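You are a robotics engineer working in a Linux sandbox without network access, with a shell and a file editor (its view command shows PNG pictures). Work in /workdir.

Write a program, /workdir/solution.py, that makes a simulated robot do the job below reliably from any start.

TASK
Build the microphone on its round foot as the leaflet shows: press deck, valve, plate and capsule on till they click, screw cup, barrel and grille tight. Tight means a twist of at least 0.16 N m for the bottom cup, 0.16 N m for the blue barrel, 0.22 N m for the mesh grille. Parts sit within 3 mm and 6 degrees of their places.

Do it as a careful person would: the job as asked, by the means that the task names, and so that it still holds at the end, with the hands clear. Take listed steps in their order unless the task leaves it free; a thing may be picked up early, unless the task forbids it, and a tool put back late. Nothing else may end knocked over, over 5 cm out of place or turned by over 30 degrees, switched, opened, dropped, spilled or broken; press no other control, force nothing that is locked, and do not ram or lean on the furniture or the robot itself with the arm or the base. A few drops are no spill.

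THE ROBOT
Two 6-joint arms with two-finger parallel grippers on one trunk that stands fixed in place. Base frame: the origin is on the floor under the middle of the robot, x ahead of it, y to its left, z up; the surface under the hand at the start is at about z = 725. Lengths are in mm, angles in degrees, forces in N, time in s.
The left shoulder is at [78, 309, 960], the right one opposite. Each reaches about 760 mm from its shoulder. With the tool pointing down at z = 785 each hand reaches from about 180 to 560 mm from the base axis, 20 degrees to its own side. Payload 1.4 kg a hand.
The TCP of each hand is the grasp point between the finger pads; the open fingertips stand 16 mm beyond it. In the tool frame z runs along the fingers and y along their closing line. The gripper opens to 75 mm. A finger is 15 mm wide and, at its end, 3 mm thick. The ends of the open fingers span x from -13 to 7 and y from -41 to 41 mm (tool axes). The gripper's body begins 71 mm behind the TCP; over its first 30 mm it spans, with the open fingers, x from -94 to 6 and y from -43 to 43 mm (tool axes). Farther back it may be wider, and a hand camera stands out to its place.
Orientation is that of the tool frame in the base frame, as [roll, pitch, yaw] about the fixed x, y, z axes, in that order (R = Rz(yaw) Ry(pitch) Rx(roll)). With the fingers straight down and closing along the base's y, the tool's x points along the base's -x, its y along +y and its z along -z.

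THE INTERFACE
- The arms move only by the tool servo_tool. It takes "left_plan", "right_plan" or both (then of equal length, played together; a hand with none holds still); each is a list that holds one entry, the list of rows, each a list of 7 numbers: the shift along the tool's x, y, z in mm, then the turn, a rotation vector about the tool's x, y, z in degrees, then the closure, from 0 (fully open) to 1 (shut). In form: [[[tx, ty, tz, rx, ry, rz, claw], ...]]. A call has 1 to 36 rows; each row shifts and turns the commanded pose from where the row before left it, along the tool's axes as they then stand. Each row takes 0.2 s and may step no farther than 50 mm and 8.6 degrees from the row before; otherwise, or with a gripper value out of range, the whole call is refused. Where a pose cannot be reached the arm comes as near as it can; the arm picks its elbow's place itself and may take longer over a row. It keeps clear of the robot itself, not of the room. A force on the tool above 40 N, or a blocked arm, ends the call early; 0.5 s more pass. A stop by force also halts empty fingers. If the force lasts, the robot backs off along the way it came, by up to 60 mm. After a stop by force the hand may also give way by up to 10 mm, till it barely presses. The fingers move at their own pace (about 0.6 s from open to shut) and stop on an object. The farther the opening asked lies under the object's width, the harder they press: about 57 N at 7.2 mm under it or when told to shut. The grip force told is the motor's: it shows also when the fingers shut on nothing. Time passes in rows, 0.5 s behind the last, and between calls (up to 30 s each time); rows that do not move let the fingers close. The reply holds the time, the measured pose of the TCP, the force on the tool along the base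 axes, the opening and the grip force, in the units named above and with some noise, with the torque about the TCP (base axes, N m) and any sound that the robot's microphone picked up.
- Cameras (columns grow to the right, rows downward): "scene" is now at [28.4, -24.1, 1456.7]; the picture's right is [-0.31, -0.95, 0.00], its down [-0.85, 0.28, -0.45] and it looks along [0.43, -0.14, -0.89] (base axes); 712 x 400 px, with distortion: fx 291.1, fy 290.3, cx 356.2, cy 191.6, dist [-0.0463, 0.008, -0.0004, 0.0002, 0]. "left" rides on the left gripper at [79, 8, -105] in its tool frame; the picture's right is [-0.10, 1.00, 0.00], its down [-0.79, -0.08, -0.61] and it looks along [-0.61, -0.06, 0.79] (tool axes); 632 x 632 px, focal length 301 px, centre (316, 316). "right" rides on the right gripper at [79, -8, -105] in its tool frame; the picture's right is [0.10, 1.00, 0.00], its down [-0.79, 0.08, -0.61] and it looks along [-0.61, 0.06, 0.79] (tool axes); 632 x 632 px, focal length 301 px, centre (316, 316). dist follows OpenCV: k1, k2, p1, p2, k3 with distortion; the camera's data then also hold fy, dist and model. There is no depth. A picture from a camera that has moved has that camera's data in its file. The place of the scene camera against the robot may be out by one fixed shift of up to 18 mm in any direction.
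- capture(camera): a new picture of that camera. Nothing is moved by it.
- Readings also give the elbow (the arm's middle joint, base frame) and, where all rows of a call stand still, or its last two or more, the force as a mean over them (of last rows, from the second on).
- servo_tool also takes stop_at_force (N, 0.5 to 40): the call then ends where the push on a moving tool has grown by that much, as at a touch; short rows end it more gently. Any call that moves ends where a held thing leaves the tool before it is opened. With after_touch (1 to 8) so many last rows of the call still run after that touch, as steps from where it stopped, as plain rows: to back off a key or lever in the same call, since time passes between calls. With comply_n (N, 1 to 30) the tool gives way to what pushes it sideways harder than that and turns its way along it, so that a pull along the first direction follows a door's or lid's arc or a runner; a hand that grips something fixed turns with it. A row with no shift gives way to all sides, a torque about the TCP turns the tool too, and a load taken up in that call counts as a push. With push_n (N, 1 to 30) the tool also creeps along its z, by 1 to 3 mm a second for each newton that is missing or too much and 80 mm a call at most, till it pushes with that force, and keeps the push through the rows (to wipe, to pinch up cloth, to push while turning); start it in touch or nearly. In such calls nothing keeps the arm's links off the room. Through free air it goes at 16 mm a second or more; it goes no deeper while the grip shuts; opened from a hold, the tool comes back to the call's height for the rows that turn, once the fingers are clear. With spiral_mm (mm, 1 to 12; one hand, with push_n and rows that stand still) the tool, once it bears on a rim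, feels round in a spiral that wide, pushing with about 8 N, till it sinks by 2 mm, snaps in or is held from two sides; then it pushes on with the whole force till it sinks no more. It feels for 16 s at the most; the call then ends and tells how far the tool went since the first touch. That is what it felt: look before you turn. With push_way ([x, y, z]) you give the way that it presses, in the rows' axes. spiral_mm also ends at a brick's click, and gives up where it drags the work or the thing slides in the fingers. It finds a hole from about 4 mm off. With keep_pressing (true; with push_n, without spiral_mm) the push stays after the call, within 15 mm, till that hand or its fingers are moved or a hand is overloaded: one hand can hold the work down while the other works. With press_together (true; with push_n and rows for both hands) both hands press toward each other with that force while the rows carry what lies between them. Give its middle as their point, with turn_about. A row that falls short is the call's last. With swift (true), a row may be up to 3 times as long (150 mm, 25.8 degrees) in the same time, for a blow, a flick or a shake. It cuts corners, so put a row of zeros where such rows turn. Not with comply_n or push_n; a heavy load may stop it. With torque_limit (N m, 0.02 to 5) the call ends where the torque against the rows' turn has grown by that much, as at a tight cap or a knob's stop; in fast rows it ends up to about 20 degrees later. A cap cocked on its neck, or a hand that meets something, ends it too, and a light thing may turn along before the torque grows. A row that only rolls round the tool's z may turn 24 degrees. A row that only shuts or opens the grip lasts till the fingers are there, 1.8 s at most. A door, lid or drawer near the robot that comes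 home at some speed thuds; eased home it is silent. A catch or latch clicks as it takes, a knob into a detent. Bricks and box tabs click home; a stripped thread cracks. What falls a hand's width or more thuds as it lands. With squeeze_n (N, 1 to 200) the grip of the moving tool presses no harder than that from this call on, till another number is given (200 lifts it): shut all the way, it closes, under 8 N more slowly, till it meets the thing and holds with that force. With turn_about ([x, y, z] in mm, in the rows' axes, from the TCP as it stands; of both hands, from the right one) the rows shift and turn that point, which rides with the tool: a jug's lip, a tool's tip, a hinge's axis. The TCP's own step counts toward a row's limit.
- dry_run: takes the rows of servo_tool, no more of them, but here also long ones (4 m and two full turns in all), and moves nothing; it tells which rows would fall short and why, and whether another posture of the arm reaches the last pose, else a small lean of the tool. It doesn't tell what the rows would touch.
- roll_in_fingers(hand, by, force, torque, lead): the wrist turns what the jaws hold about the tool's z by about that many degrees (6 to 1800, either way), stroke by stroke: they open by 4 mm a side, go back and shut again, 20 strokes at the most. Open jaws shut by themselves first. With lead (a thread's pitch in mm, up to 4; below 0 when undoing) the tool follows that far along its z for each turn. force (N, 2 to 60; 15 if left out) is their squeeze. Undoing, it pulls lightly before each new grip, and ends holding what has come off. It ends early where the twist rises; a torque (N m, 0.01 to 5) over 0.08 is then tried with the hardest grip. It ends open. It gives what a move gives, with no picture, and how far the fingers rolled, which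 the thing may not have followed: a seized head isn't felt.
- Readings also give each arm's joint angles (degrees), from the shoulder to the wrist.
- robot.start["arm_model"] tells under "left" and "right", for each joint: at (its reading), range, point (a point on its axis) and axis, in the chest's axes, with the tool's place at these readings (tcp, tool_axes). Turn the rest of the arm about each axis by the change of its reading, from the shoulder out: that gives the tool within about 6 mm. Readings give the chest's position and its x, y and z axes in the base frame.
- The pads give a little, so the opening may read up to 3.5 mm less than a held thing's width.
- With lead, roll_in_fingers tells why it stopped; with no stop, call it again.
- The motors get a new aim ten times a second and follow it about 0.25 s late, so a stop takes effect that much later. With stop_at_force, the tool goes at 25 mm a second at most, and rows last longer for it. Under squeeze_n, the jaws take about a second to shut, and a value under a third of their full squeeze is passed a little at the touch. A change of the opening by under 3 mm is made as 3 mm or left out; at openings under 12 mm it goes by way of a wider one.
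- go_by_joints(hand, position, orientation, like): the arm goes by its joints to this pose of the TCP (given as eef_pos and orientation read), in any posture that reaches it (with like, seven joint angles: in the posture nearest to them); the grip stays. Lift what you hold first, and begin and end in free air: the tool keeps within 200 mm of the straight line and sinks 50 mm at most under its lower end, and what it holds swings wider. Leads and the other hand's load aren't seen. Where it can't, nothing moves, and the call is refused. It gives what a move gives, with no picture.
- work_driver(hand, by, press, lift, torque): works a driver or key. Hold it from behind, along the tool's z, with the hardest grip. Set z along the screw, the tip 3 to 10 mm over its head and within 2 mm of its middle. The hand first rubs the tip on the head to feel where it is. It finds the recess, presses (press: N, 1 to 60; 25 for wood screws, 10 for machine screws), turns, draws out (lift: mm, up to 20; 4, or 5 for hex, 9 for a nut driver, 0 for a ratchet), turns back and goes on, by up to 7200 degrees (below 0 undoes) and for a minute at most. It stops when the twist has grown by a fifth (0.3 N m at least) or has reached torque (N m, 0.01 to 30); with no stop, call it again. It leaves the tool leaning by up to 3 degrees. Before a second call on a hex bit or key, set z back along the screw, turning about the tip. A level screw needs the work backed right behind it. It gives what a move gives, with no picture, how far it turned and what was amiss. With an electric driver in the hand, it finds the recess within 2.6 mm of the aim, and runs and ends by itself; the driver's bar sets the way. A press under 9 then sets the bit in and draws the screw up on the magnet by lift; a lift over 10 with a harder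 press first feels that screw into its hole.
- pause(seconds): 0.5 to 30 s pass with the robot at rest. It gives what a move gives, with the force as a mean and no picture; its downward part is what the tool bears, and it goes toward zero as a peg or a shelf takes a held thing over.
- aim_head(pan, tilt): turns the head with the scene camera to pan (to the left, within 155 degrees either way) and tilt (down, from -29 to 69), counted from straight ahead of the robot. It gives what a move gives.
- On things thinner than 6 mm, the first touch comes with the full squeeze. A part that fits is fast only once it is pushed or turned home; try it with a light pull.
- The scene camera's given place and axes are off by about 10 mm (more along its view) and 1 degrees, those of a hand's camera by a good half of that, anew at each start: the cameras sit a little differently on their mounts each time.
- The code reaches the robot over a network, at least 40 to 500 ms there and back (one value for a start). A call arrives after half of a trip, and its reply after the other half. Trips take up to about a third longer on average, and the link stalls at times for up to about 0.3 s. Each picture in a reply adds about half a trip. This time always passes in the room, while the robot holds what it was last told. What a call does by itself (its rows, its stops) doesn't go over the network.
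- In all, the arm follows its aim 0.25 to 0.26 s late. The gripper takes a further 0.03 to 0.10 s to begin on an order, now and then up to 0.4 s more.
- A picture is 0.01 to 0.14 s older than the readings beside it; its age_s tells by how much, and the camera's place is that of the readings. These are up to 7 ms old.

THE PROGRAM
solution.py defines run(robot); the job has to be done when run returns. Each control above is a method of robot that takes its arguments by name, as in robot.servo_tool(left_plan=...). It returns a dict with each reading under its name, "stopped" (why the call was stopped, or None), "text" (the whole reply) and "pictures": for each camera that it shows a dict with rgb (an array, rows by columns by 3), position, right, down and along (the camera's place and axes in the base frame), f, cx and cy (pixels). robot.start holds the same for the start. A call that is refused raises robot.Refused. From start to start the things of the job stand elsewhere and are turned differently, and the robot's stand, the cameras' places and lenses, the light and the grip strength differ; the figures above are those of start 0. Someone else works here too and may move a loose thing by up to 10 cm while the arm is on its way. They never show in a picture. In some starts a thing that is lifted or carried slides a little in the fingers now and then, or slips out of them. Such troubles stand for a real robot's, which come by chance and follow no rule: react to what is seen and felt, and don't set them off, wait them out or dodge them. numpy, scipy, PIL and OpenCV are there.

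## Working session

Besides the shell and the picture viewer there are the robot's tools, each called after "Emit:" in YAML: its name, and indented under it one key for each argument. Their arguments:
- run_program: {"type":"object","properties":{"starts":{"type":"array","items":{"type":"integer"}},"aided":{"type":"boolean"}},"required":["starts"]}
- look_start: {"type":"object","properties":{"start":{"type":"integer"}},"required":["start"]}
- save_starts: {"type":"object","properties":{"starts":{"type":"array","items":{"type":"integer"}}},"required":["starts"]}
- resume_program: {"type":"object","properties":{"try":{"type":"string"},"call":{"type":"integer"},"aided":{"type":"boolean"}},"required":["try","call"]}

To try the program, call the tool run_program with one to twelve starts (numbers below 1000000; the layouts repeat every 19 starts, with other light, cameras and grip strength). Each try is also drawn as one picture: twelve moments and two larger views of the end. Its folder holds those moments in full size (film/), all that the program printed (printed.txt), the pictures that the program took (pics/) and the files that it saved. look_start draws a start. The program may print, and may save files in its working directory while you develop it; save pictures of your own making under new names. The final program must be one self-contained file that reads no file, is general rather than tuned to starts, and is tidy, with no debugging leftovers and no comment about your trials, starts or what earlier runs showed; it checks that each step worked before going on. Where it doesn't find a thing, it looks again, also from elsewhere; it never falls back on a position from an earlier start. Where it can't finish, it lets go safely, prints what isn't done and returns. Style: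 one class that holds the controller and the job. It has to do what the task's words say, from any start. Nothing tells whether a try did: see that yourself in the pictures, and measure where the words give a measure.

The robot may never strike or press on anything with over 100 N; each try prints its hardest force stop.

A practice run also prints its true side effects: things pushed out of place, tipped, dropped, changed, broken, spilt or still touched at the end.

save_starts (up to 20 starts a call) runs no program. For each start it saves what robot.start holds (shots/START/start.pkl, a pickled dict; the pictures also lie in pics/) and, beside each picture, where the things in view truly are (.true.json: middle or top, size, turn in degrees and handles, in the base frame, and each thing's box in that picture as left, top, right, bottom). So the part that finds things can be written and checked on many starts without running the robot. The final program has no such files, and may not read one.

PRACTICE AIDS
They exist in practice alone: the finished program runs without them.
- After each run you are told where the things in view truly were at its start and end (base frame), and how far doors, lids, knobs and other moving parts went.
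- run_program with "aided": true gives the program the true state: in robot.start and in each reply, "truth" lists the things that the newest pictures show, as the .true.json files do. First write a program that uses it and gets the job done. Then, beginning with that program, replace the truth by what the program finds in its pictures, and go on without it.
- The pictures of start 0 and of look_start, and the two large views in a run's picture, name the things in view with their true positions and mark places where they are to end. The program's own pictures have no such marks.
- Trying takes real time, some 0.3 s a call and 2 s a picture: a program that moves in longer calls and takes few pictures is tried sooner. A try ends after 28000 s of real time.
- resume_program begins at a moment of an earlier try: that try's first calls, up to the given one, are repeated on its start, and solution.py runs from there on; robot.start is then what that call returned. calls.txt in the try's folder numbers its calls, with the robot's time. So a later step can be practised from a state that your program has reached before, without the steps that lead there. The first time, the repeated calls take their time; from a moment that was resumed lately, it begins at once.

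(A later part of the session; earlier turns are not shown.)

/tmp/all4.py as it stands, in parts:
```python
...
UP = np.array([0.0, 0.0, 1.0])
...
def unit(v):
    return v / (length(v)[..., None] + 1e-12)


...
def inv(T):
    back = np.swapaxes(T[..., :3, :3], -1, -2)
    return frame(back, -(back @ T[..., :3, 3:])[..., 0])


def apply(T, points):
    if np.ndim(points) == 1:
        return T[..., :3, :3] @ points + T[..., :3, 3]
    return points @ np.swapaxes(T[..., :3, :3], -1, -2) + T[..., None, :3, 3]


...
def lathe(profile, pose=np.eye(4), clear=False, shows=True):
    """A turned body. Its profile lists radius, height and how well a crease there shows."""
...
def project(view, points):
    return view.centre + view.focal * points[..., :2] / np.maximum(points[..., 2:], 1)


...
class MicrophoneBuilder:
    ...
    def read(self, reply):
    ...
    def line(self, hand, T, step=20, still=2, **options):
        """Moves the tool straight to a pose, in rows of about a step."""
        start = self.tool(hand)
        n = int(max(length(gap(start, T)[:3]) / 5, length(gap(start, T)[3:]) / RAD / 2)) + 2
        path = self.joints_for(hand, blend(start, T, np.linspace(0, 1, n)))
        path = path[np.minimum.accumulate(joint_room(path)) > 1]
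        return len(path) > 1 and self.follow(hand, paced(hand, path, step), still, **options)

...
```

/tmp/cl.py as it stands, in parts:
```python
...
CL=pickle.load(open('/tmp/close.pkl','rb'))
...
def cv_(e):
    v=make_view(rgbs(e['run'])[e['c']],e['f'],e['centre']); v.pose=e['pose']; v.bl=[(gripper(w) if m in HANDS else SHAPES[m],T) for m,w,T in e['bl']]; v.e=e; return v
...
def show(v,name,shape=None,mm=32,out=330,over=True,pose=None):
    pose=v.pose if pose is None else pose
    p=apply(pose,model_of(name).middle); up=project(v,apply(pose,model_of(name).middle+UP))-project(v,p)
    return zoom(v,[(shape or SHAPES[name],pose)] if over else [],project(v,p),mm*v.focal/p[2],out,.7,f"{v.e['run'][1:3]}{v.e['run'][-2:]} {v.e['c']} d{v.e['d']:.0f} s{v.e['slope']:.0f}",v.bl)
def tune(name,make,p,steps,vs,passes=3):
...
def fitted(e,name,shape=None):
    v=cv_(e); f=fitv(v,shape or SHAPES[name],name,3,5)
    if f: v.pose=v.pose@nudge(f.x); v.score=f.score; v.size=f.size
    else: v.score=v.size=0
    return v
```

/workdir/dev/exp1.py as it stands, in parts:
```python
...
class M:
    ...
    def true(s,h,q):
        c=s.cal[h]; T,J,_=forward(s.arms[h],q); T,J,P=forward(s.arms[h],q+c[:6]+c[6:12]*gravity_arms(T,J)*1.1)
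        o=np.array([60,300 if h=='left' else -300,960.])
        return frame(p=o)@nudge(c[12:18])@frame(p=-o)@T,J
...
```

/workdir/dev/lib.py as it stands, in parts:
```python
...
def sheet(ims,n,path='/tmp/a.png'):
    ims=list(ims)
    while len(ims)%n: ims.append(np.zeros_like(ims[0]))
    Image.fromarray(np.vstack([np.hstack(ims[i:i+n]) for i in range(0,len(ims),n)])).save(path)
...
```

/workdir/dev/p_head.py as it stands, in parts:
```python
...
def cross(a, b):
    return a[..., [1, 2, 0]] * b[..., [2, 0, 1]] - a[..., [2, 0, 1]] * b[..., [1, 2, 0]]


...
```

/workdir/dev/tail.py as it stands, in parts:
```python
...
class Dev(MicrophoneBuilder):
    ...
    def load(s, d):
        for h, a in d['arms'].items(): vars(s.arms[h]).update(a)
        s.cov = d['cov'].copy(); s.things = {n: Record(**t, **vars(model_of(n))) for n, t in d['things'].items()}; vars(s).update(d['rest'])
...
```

View /tmp/a.png

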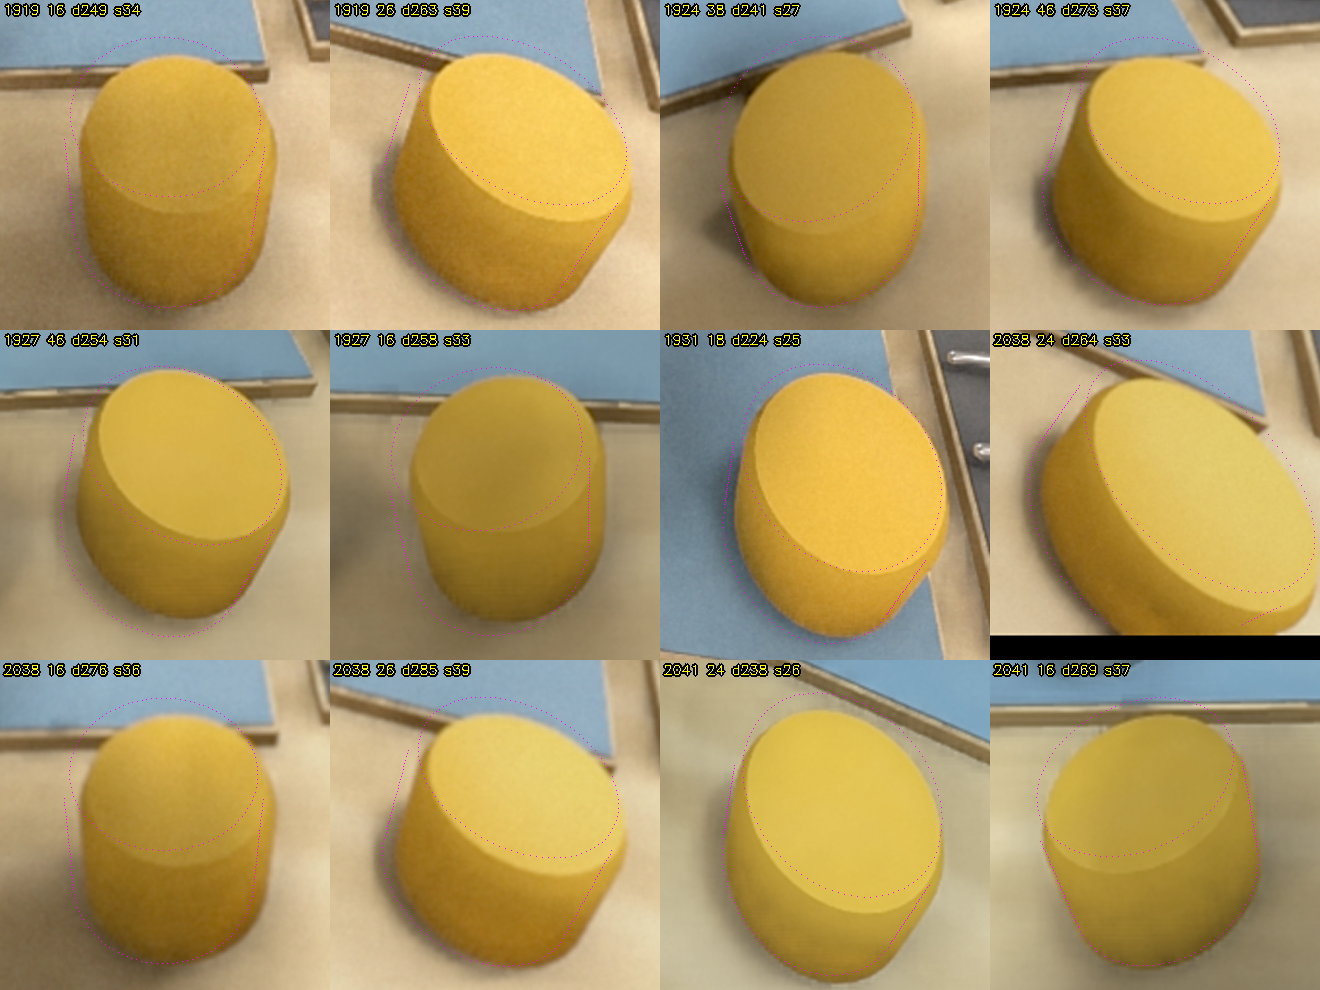

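```bash
cd /workdir; cat > /tmp/w4.py <<'E'
exec(open('/tmp/cl.py').read())
W=pickle.load(open('/tmp/W.pkl','rb'))
def make(rb,zb,zt,rt,zc):
    return [lathe([(23,0),(rb,0),(30,zb,0),(30,zt,0),(rt,zc),(rt*.66,zc+(54-zc)*.57,0),(rt*.33,zc+(54-zc)*.9,0),(0,54),(0,45),(23,45)])]
p=dict(rb=29.5,zb=5,zt=42,rt=28,zc=47.5)
es=sorted(W,key=lambda e:e['d'])[:16]+sorted(CL['windscreen'],key=lambda e:e['d'])[:6]; es.sort(key=lambda e:e['run'])
vs=[fitted(e,'windscreen',make(**p)) for e in es]; print([round(v.score,2) for v in vs])
vs=[v for v in vs if v.score>.3]
p=tune('windscreen',make,p,dict(rb=.7,zb=2,zt=2,rt=.5,zc=1),vs,4)
sheet([show(v,'windscreen',make(**p),mm=48,out=330) for v in vs[::2][:12]],4)
E
OMP_NUM_THREADS=1 python /tmp/w4.py
```

```text
[np.float64(0.73), np.float64(0.81), np.float64(0.71), np.float64(0.81), np.float64(0.77), np.float64(0.81), np.float64(0.72), np.float64(0.74), np.float64(0.87), np.float64(0.8), np.float64(0.87), np.float64(0.85), np.float64(0.81), np.float64(0.46), np.float64(0.47), np.float64(0.49), np.float64(0.64), np.float64(0.64), np.float64(0.79), np.float64(0.86), np.float64(0.83), np.float64(0.88)]
0 0.814 {'rb': 28.45, 'zb': 2.11, 'zt': 42.0, 'rt': 27.25, 'zc': 49.0}
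1 0.837 {'rb': 28.45, 'zb': 4.11, 'zt': 41.76, 'rt': 27.25, 'zc': 49.0}
2 0.84 {'rb': 28.21, 'zb': 3.98, 'zt': 41.19, 'rt': 27.25, 'zc': 49.0}
3 0.84 {'rb': 28.1, 'zb': 3.98, 'zt': 41.19, 'rt': 27.25, 'zc': 49.0}
```

View /tmp/a.png

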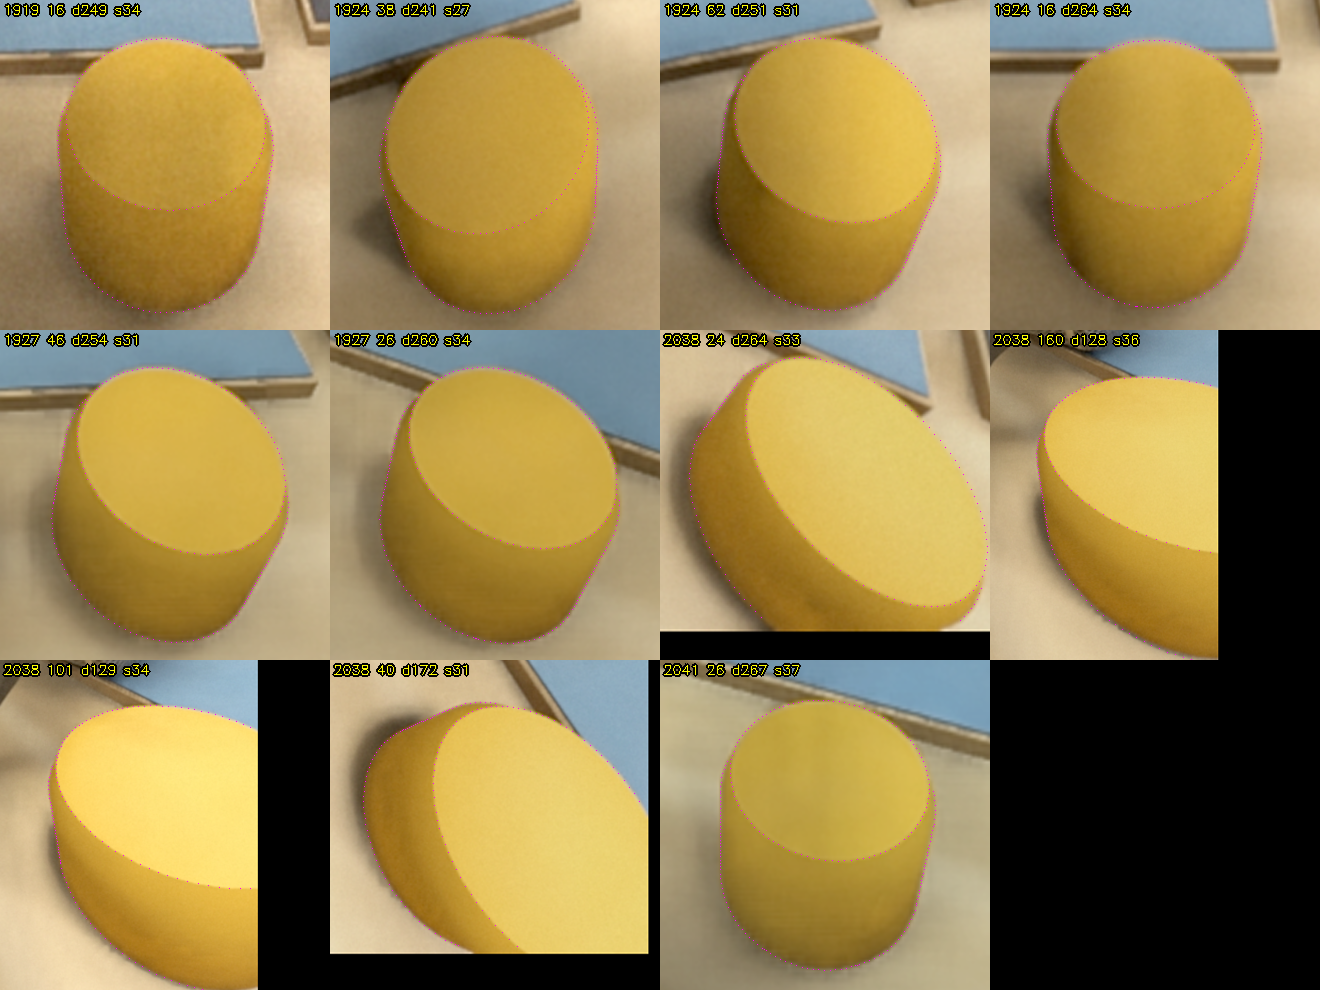

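```bash
cd /workdir; cat > /tmp/v1.py <<'E'
exec(open('/tmp/cl.py').read())
es=[e for e in CL['valve'] if 55<e['slope']<125 and e['d']<200]; print(len(es)); es.sort(key=lambda e:e['d']); es=es[:60:5]; es.sort(key=lambda e:e['run'])
sheet([show(cv_(e),'valve',mm=28,out=330,over=False) for e in es],4,'/tmp/b.png')
E
OMP_NUM_THREADS=1 python /tmp/v1.py
```

```text
68
```

View /tmp/b.png

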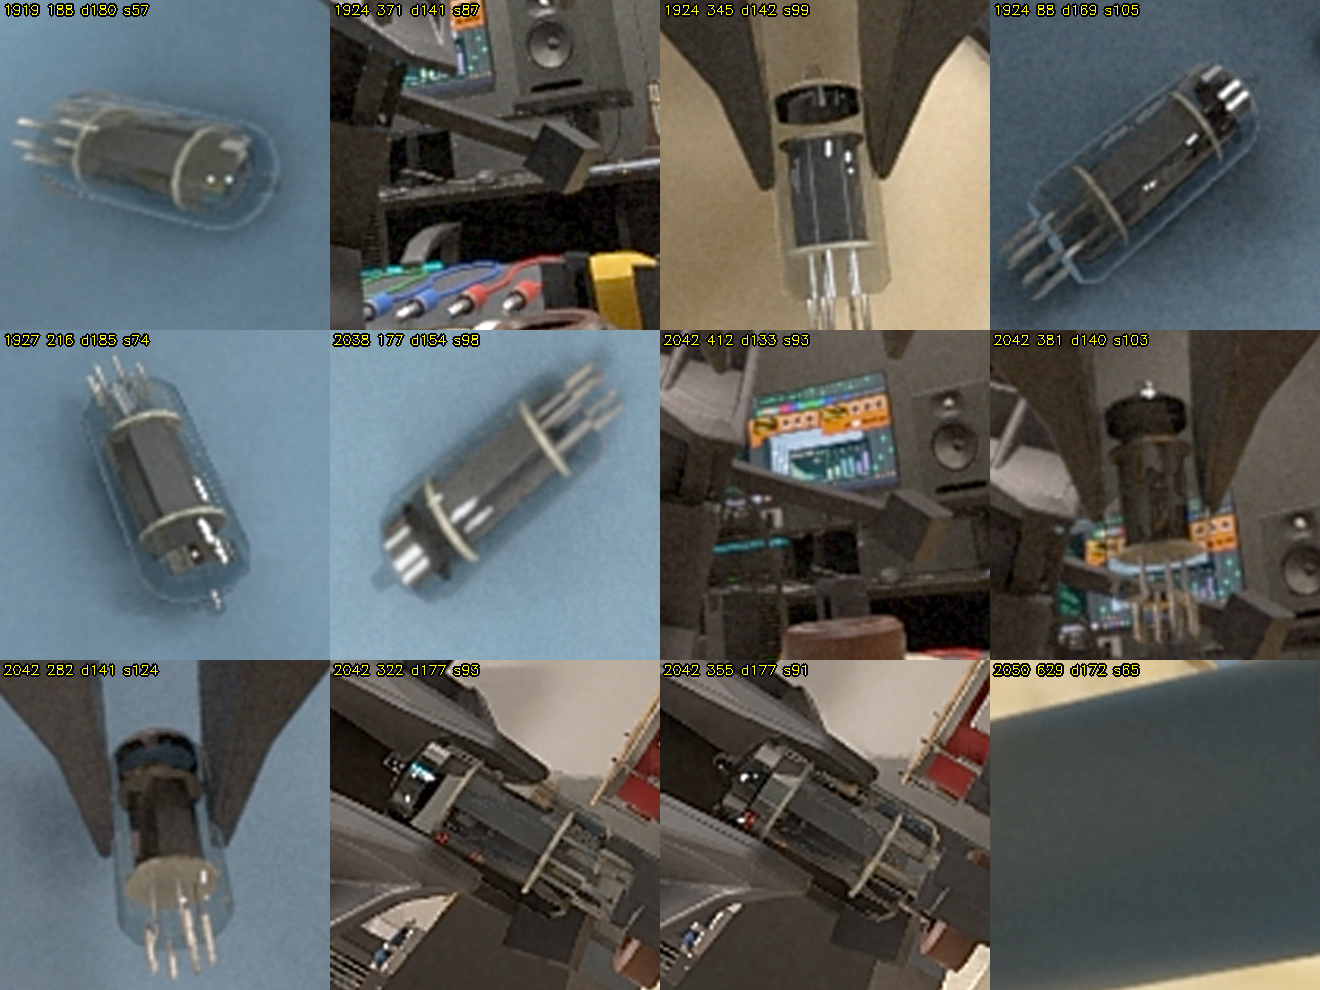

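```bash
cd /workdir; cat > /tmp/v2.py <<'E'
exec(open('/tmp/cl.py').read())
want=[('019_start24',88),('020_start38',177),('019_start27',216),('019_start24',345),('020_start42',381),('020_start42',322),('020_start42',355)]
es=[e for e in CL['valve'] if (e['run'],e['c']) in want]
es+= sorted([e for e in CL['valve'] if 70<e['slope']<110 and e['holder'] is None and (e['run'],e['c']) not in want],key=lambda e:e['d'])[:3]
ims=[]
for e in es:
    v=fitted(e,'valve'); pose=v.pose
    along,across=np.mgrid[48:-6:-.08,-11:11:.08,0:1][:2]
    pts=along*UP+across*unit(np.cross(UP,inv(pose)[:3,3]))
    im=cv2.remap((255*(v.rgb/255.)**.7).astype(np.uint8),project(v,apply(pose,pts)).astype(np.float32),None,cv2.INTER_CUBIC)
    for z in range(-5,48):
        y=int((48-z)/.08); cv2.line(im,(0,y),(20 if z%5==0 else 8,y),(255,0,255),1)
        if z%5==0: cv2.putText(im,str(z),(22,y+4),0,.4,(255,255,0),1)
    cv2.putText(im,f"{e['c']} s{e['slope']:.0f} {v.score:.2f}",(60,12),0,.45,(255,255,0),1); ims.append(im)
sheet(ims,5,'/tmp/b.png')
E
OMP_NUM_THREADS=1 python /tmp/v2.py; grep -h "truth valve" runs/019*/full.txt runs/020*/full.txt | head -8 | cut -c1-150; python -c "
import json
for t in json.load(open('/workdir/shots/0/pics/000_scene.true.json'))['things']: print(t['name'],t['size'],t['centre'],t['tilt'])"
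```

```text
   truth valve [541.0, 142.0, 789.0] yaw 129.0 tilt 90 [778.0, 800.0] {} | est [539.92 138.9  792.13] tilt 91.2
   truth valve [346.0, -40.0, 746.0] yaw 48.0 tilt 0 [725.0, 768.0] {} | est [345.44 -45.97 782.71] tilt 1.4
   truth valve [307.0, 116.0, 782.0] yaw -150.0 tilt 90 [769.0, 794.0] {} | est [307.7  117.16 782.3 ] tilt 89.6
   truth valve [184.0, 84.0, 734.0] yaw -144.0 tilt 90 [723.0, 744.0] {} | est [275.08   4.83 841.45] tilt 3.1
   truth valve [503.0, 93.0, 798.0] yaw 90.0 tilt 90 [788.0, 809.0] {} | est [502.53  91.58 799.67] tilt 91.2
   truth valve [208.0, -1.0, 739.0] yaw 38.0 tilt 109 [722.0, 756.0] {} | est [224.21 -22.85 786.69] tilt 7.5
   truth valve [459.0, 54.0, 811.0] yaw -91.0 tilt 1 [790.0, 833.0] {} | est [458.45  48.94 815.41] tilt 0.1
   truth valve [530.0, 150.0, 795.0] yaw 127.0 tilt 89 [782.0, 808.0] {} | est [524.53 142.26 798.1 ] tilt 90.1
round microphone foot [124.0, 124.0, 49.0] [587.0, 15.0, 761.0] 0
copper transformer [28.0, 28.0, 22.0] [575.0, 206.0, 748.0] 0
green circuit card [24.0, 8.0, 60.0] [411.0, 198.0, 767.0] 2
red trim ring [50.0, 50.0, 9.0] [491.0, -331.0, 741.0] 0
yellow windscreen [60.0, 60.0, 54.0] [317.0, -329.0, 752.0] 0
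bottom cup [47.0, 47.0, 28.0] [456.0, 195.0, 751.0] 0
valve deck [39.0, 39.0, 30.0] [472.0, 75.0, 752.0] 0
slim glass valve [18.0, 18.0, 42.0] [533.0, 149.0, 746.0] 90
blue barrel [47.0, 47.0, 108.0] [306.0, 177.0, 748.0] 90
capsule plate [39.0, 39.0, 23.0] [478.0, -167.0, 748.0] 0
gold capsule [30.0, 18.0, 40.0] [323.0, -13.0, 733.0] 98
mesh grille [47.0, 47.0, 66.0] [379.0, -227.0, 761.0] 90Traceback (most recent call last):
  File "<string>", line 3, in <module>
    for t in json.load(open('/workdir/shots/0/pics/000_scene.true.json'))['things']: print(t['name'],t['size'],t['centre'],t['tilt'])
                                                                                                     ~^^^^^^^^
KeyError: 'size'
```

View /tmp/b.png

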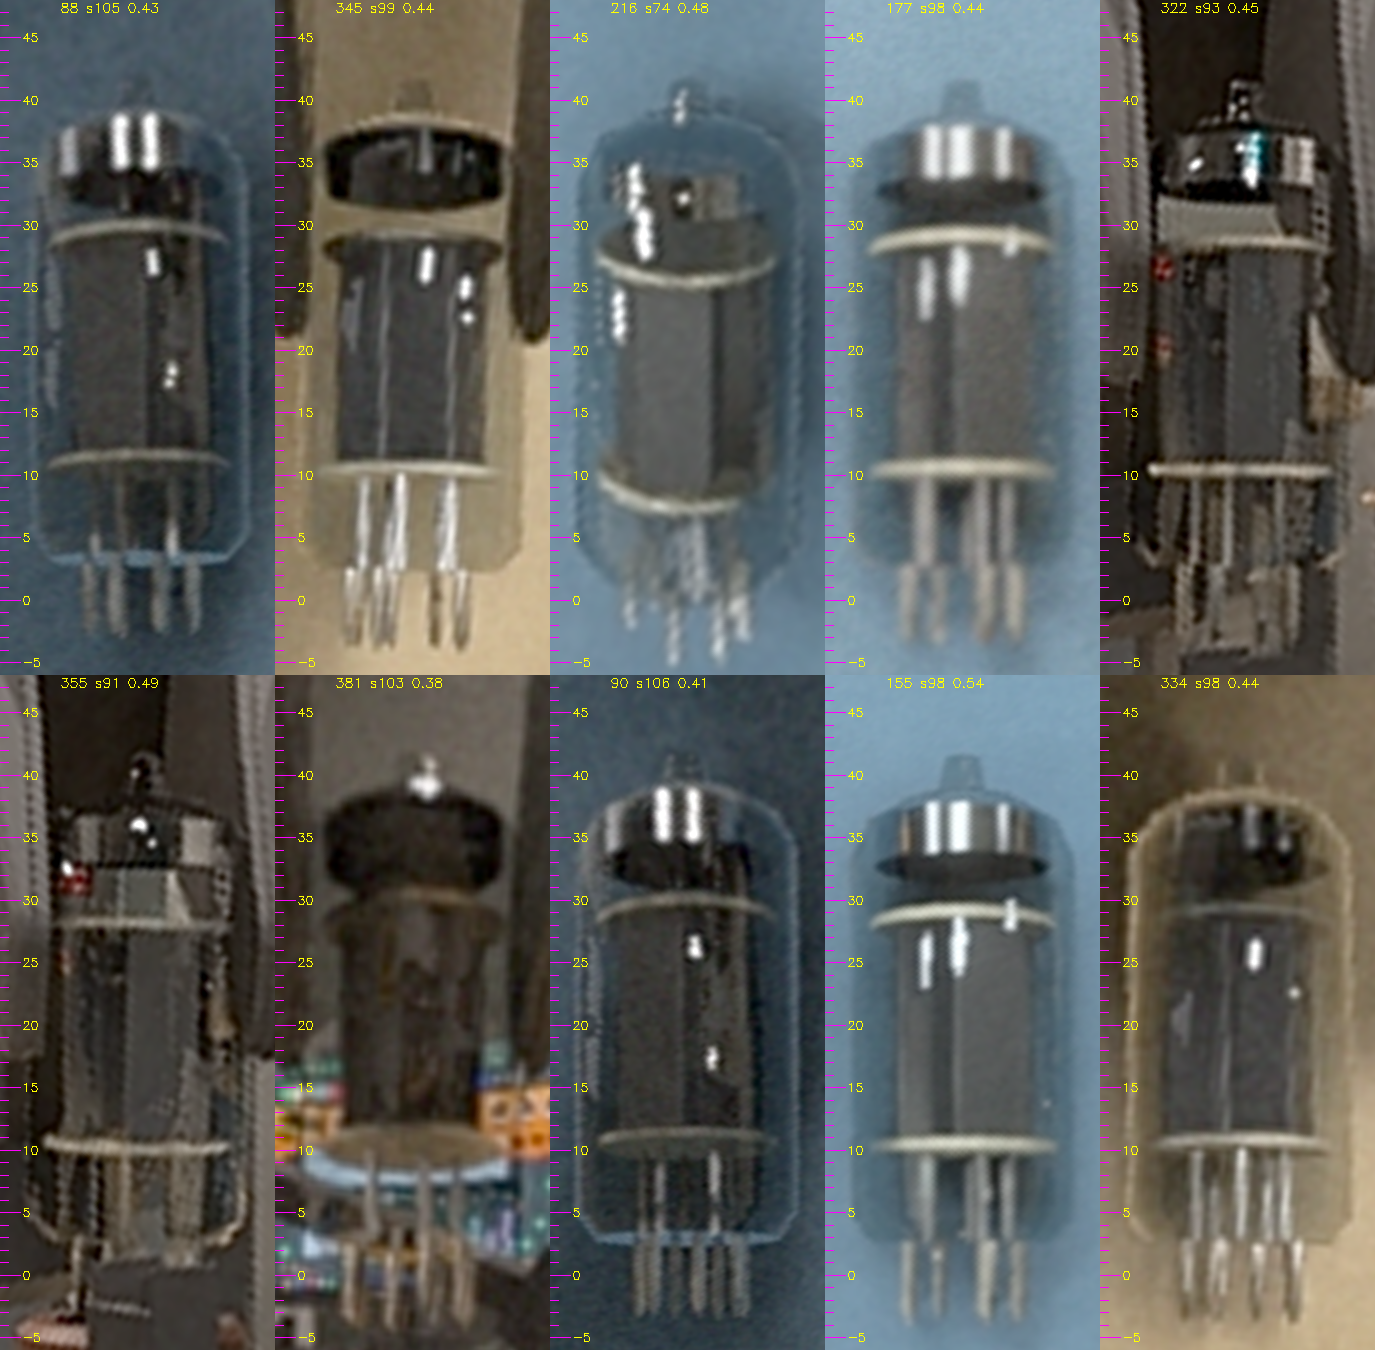

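```bash
cd /workdir; cat /tmp/q3.py; OMP_NUM_THREADS=1 python /tmp/q3.py 020_start50 020_start42 020_start38 019_start24 2>&1 | cut -c1-170 | head -50; cat /tmp/q6.py | head -30; grep -h "TROUBLE" runs/019*/full.txt runs/020*/full.txt | cut -c1-150
```

```text
exec(open('/workdir/dev/lib.py').read())
for run in sys.argv[1:]:
    L=load_log(run); print('##',run)
    idx=[c for c,x in enumerate(L) if 'torque' in (x[2].get('stopped') or '')]
    show=sorted({k for c in idx for k in range(c-1,min(c+4,len(L)))})
    for c in show:
        n,k,o,st=L[c]
        if n!='servo_tool': continue
        h='left' if 'left_plan' in k else 'right'
        held=[x[3]['arms'][h]['held'] for x in L[max(1,c-6):c+1] if x[3]['arms'][h]['held']]
        if not held: continue
        T={t['name']:t for t in o.get('truth',[])}
        a,f=T.get(FULL[held[-1]]),T.get(FULL['foot'])
        m=inverse(h,read_pose(o,h),np.inf)
        print(c,held[-1],len(k[h+'_plan'][0]),'w',o[h+'_gripper_width'],'yaw %.1f'%o[h+'_orientation'][2],'J6 %.1f'%m[5],'F',o[h+'_force'],'T',o[h+'_torque'],'part',a and a['yaw'],'foot',f and (f['yaw'],f['centre'][:2]),'rel',a and f and (a['yaw']-f['yaw'])%360,'STOP' if o['stopped'] else '',o.get('heard',''))
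    del L
## 020_start50
121 cup 2 w 45.8 yaw 171.1 J6 -42.7 F [0.6, -2.7, 8.2] T [0.33, 0.04, -0.03] part -45.0 foot (33.0, [285.0, -24.0]) rel 282.0  
122 cup 22 w 45.8 yaw 133.6 J6 -9.0 F [0.1, 0.2, 1.0] T [-0.07, 0.03, -0.11] part -81.0 foot (33.0, [285.0, -24.0]) rel 246.0 STOP 
124 cup 1 w 45.8 yaw 133.8 J6 -9.1 F [-0.3, 0.7, 0.3] T [-0.04, -0.05, -0.11] part -81.0 foot (33.0, [285.0, -24.0]) rel 246.0  
125 cup 1 w 58.8 yaw 134.4 J6 -9.7 F [0.9, 0.2, -0.2] T [0.01, 0.0, 0.0] part -81.0 foot (33.0, [285.0, -24.0]) rel 246.0  
129 cup 2 w 45.8 yaw 179.8 J6 -50.9 F [2.7, -2.9, 7.5] T [0.52, 0.22, -0.22] part -81.0 foot (33.0, [285.0, -24.0]) rel 246.0  
130 cup 22 w 45.8 yaw 176.1 J6 -47.6 F [3.2, -2.9, 2.1] T [-0.15, 0.03, -0.27] part -83.0 foot (30.0, [286.0, -24.0]) rel 247.0 STOP 
132 cup 1 w 45.5 yaw 176.2 J6 -47.6 F [3.2, -2.2, 0.8] T [-0.02, 0.08, -0.33] part -83.0 foot (30.0, [286.0, -24.0]) rel 247.0  
133 cup 1 w 58.5 yaw 178.3 J6 -49.8 F [1.9, -2.8, 0.2] T [0.02, 0.06, -0.02] part -83.0 foot (30.0, [286.0, -24.0]) rel 247.0  
486 barrel 2 w 46.0 yaw 170.4 J6 -40.1 F [1.6, -2.3, 8.2] T [0.31, 0.01, -0.06] part 20.0 foot (30.0, [286.0, -24.0]) rel 350.0  
487 barrel 22 w 45.8 yaw 131.3 J6 -6.3 F [-0.1, -1.0, 1.3] T [0.02, 0.03, -0.01] part -17.0 foot (30.0, [286.0, -24.0]) rel 313.0 STOP 
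489 barrel 1 w 45.8 yaw 131.4 J6 -6.4 F [0.5, 0.7, -0.3] T [0.03, 0.02, 0.0] part -17.0 foot (30.0, [286.0, -24.0]) rel 313.0  
490 barrel 1 w 58.8 yaw 131.4 J6 -6.4 F [3.0, -2.8, 1.0] T [0.03, -0.03, 0.01] part -17.0 foot (30.0, [286.0, -24.0]) rel 313.0  
493 barrel 2 w 45.8 yaw 176.2 J6 -45.4 F [2.3, -1.0, 8.2] T [0.37, 0.03, -0.12] part -17.0 foot (30.0, [286.0, -24.0]) rel 313.0  
494 barrel 22 w 45.8 yaw 174.4 J6 -43.9 F [5.3, -4.4, 4.6] T [0.39, 0.29, -0.15] part -17.0 foot (30.0, [286.0, -24.0]) rel 313.0 STOP 
496 barrel 1 w 45.8 yaw 174.6 J6 -44.1 F [4.1, -3.6, 1.5] T [0.34, 0.24, -0.19] part -17.0 foot (30.0, [286.0, -24.0]) rel 313.0  
497 barrel 1 w 58.8 yaw 175.0 J6 -44.4 F [3.0, -3.0, 0.5] T [0.04, 0.02, -0.05] part -17.0 foot (30.0, [286.0, -24.0]) rel 313.0  
764 grille 2 w 46.0 yaw -15.1 J6 -107.7 F [-0.6, 0.5, 5.8] T [-0.02, 0.0, -0.04] part 115.0 foot (30.0, [286.0, -24.0]) rel 85.0  
765 grille 23 w 45.8 yaw -76.9 J6 -47.6 F [1.1, 1.9, 2.6] T [0.19, -0.23, -0.36] part 53.0 foot (16.0, [288.0, -26.0]) rel 37.0 STOP 
767 grille 1 w 45.8 yaw -75.4 J6 -48.9 F [-0.3, 0.0, 0.6] T [0.19, -0.29, -0.35] part 55.0 foot (16.0, [288.0, -26.0]) rel 39.0  
768 grille 1 w 58.8 yaw -73.3 J6 -50.9 F [0.9, 0.5, 1.1] T [-0.01, 0.0, -0.05] part 55.0 foot (16.0, [288.0, -26.0]) rel 39.0  
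## 020_start42
163 cup 2 w 45.9 yaw -119.9 J6 -109.4 F [0.1, 1.0, 7.2] T [-0.02, 0.0, -0.05] part -172.0 foot (-171.0, [283.0, -30.0]) rel 359.0  
164 cup 23 w 45.9 yaw -157.0 J6 -72.2 F [0.6, 0.1, 1.3] T [-0.14, -0.07, -0.06] part 150.0 foot (-172.0, [283.0, -30.0]) rel 322.0 STOP 
166 cup 1 w 45.9 yaw -156.9 J6 -72.3 F [-0.1, 0.0, 0.0] T [-0.11, 0.05, -0.09] part 150.0 foot (-172.0, [283.0, -30.0]) rel 322.0  
167 cup 1 w 58.8 yaw -156.3 J6 -72.9 F [0.3, -0.2, -0.4] T [-0.04, 0.01, -0.03] part 150.0 foot (-172.0, [283.0, -30.0]) rel 322.0  
171 cup 2 w 46.2 yaw -118.1 J6 -111.4 F [0.6, 0.0, 8.4] T [-0.02, 0.11, -0.08] part 150.0 foot (-172.0, [283.0, -30.0]) rel 322.0  
172 cup 23 w 46.2 yaw -128.0 J6 -100.6 F [1.3, -1.2, 2.2] T [-0.36, -0.3, -0.37] part 146.0 foot (-177.0, [286.0, -28.0]) rel 323.0 STOP 
174 cup 1 w 46.2 yaw -127.0 J6 -101.6 F [1.3, -0.2, 0.0] T [-0.31, -0.28, -0.31] part 147.0 foot (-177.0, [286.0, -28.0]) rel 324.0  
175 cup 1 w 59.1 yaw -124.5 J6 -104.1 F [2.4, -2.6, -0.2] T [0.02, -0.04, -0.01] part 147.0 foot (-177.0, [286.0, -28.0]) rel 324.0  
## 020_start38
158 cup 2 w 46.2 yaw 178.0 J6 -49.0 F [0.3, -0.2, 6.3] T [-0.03, 0.03, -0.09] part -49.0 foot (125.0, [290.0, -24.0]) rel 186.0  
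159 cup 22 w 46.2 yaw 137.1 J6 -11.6 F [0.0, 1.1, 1.1] T [-0.17, 0.06, -0.34] part -89.0 foot (121.0, [289.0, -24.0]) rel 150.0 STOP 
161 cup 1 w 46.2 yaw 137.3 J6 -11.7 F [0.2, 1.6, 0.2] T [-0.22, 0.13, -0.35] part -89.0 foot (121.0, [289.0, -24.0]) rel 150.0  
162 cup 1 w 59.4 yaw 139.2 J6 -13.6 F [0.9, -0.5, -0.7] T [0.03, -0.01, -0.07] part -89.0 foot (121.0, [289.0, -24.0]) rel 150.0  
165 cup 2 w 46.2 yaw -172.9 J6 -57.5 F [2.3, -1.2, 9.1] T [0.32, 0.03, -0.36] part -89.0 foot (121.0, [289.0, -24.0]) rel 150.0  
166 cup 22 w 46.2 yaw 178.1 J6 -48.9 F [4.5, -3.1, 2.6] T [-0.11, 0.11, -0.36] part -98.0 foot (111.0, [292.0, -24.0]) rel 151.0 STOP 
168 cup 1 w 46.2 yaw 179.8 J6 -50.4 F [2.8, 0.0, 1.6] T [-0.51, -0.02, -0.33] part -96.0 foot (111.0, [292.0, -24.0]) rel 153.0  
169 cup 1 w 59.1 yaw -178.1 J6 -52.5 F [0.9, -3.0, 0.6] T [0.01, 0.03, -0.04] part -96.0 foot (112.0, [292.0, -24.0]) rel 152.0  
## 019_start24
233 cup 2 w 46.0 yaw 135.5 J6 -8.9 F [1.6, -0.8, 7.8] T [0.01, 0.09, -0.04] part -75.0 foot (-166.0, [266.0, -1.0]) rel 91.0  
234 cup 12 w 46.0 yaw 92.1 J6 29.8 F [0.6, -0.6, -0.4] T [-0.04, 0.04, -0.05] part -118.0 foot (-167.0, [266.0, -1.0]) rel 49.0 STOP 
235 cup 1 w 46.0 yaw 92.4 J6 29.6 F [-1.8, 2.2, -0.2] T [-0.02, 0.0, -0.08] part -118.0 foot (-167.0, [266.0, -1.0]) rel 49.0  
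236 cup 1 w 58.9 yaw 92.7 J6 29.3 F [-0.4, -0.8, -0.1] T [-0.03, 0.01, 0.0] part -118.0 foot (-167.0, [266.0, -1.0]) rel 49.0  
237 cup 1 w 58.9 yaw 92.7 J6 29.3 F [0.3, 0.4, -0.9] T [0.01, -0.03, -0.04] part -118.0 foot (-167.0, [266.0, -1.0]) rel 49.0  
exec(open('/workdir/dev/lib.py').read())
for f in sorted(glob.glob('/workdir/runs/01[4-9]*/log.pkl')+glob.glob('/workdir/runs/02*/log.pkl')):
    try: L=pickle.load(open(f,'rb'))
    except Exception as e: print(f,'??'); continue
    last={}; out=[]; grips=0; was=False; tcp={}
    for c,(n,k,o,st) in enumerate(L):
        for h in HANDS:
            if h+'_eef_pos' in o: tcp[h]=np.array(o[h+'_eef_pos'])
        if 'left the tool' in (o.get('stopped') or ''): out.append(f"[{c} t{o['time']:.0f} SLIP {[a['held'] for a in st['arms'].values()]}]")
        for t in o.get('truth',[]):
            p=np.array(t['centre']); nm=t['name']
            if nm not in FULL.values(): continue
            if nm in last and length(p-last[nm][0])>12 and abs(p[2]-last[nm][0][2])<3 and last[nm][2]>55 and min(length(p-x) for x in tcp.values())>55:
                out.append(f"[{last[nm][1]}-{c} t{o.get('time',0):.0f} {nm.split()[-1]} by {length(p-last[nm][0]):.0f}]")
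            last[nm]=(p,c,min([length(p-x) for x in tcp.values()]+[999]))
    if len(L)>60: print(f.split('/')[-2],len(L),' '.join(out)[:260],flush=True); del L
TROUBLE 64 RuntimeError("the foot isn't where it was") sight:1417 < leave:1502 < place_foot:1785 < place_foot:1972
TROUBLE 358 RuntimeError("the valve doesn't go in") enter:1598 < enter:1962 < mount:1702 < persist:1830
TROUBLE 424 RuntimeError('the fingers missed the valve') pinch:1439 < retake:1683 < mount:1708 < persist:1830
TROUBLE 433 RuntimeError('the fingers missed the valve') pinch:1439 < retake:1683 < mount:1708 < persist:1830
TROUBLE 442 RuntimeError('the fingers missed the valve') pinch:1439 < retake:1683 < mount:1708 < persist:1830
TROUBLE 74 RuntimeError('the cup has slipped out of the fingers') note_loss:1470 < send:1139 < follow:1174 < travel:1192
TROUBLE 83 RuntimeError('no hand can take the cup') laying:1371 < staging:1347 < plan:1329 < plan:1990
TROUBLE 83 RuntimeError('no hand can take the cup') laying:1371 < staging:1347 < plan:1329 < plan:1990
TROUBLE 83 RuntimeError('no hand can take the cup') laying:1371 < staging:1347 < plan:1329 < plan:1990
TROUBLE 83 RuntimeError('no hand can take the cup') laying:1371 < staging:1347 < plan:1329 < plan:1990
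TROUBLE 426 RuntimeError('the fingers missed the valve') pinch:1439 < retake:1683 < mount:1708 < persist:1830
TROUBLE 437 RuntimeError('the fingers missed the valve') pinch:1439 < retake:1683 < mount:1708 < persist:1830
TROUBLE 450 RuntimeError('the fingers missed the valve') pinch:1439 < retake:1683 < mount:1708 < persist:1830
TROUBLE 461 RuntimeError('the fingers missed the valve') pinch:1439 < retake:1683 < mount:1708 < persist:1830
TROUBLE 472 RuntimeError('the fingers missed the valve') pinch:1439 < retake:1683 < mount:1708 < persist:1830
TROUBLE 271 RuntimeError("the valve isn't home") confirm:1689 < confirm:1971 < mount:1711 < persist:1830
TROUBLE 541 RuntimeError("the plate isn't home") confirm:1689 < confirm:1971 < mount:1711 < persist:1830
TROUBLE 772 RuntimeError('the grille has slipped out of the fingers') note_loss:1470 < send:1139 < follow:1174 < screw:1647
TROUBLE 818 RuntimeError('the left hand is held up on its way') travel:1195 < view_from:1727 < locate:1753 < persist:1829
TROUBLE 851 RuntimeError("the grille isn't where it was") sight:1417 < approach:1424 < fetch:1794 < mount:1699
```

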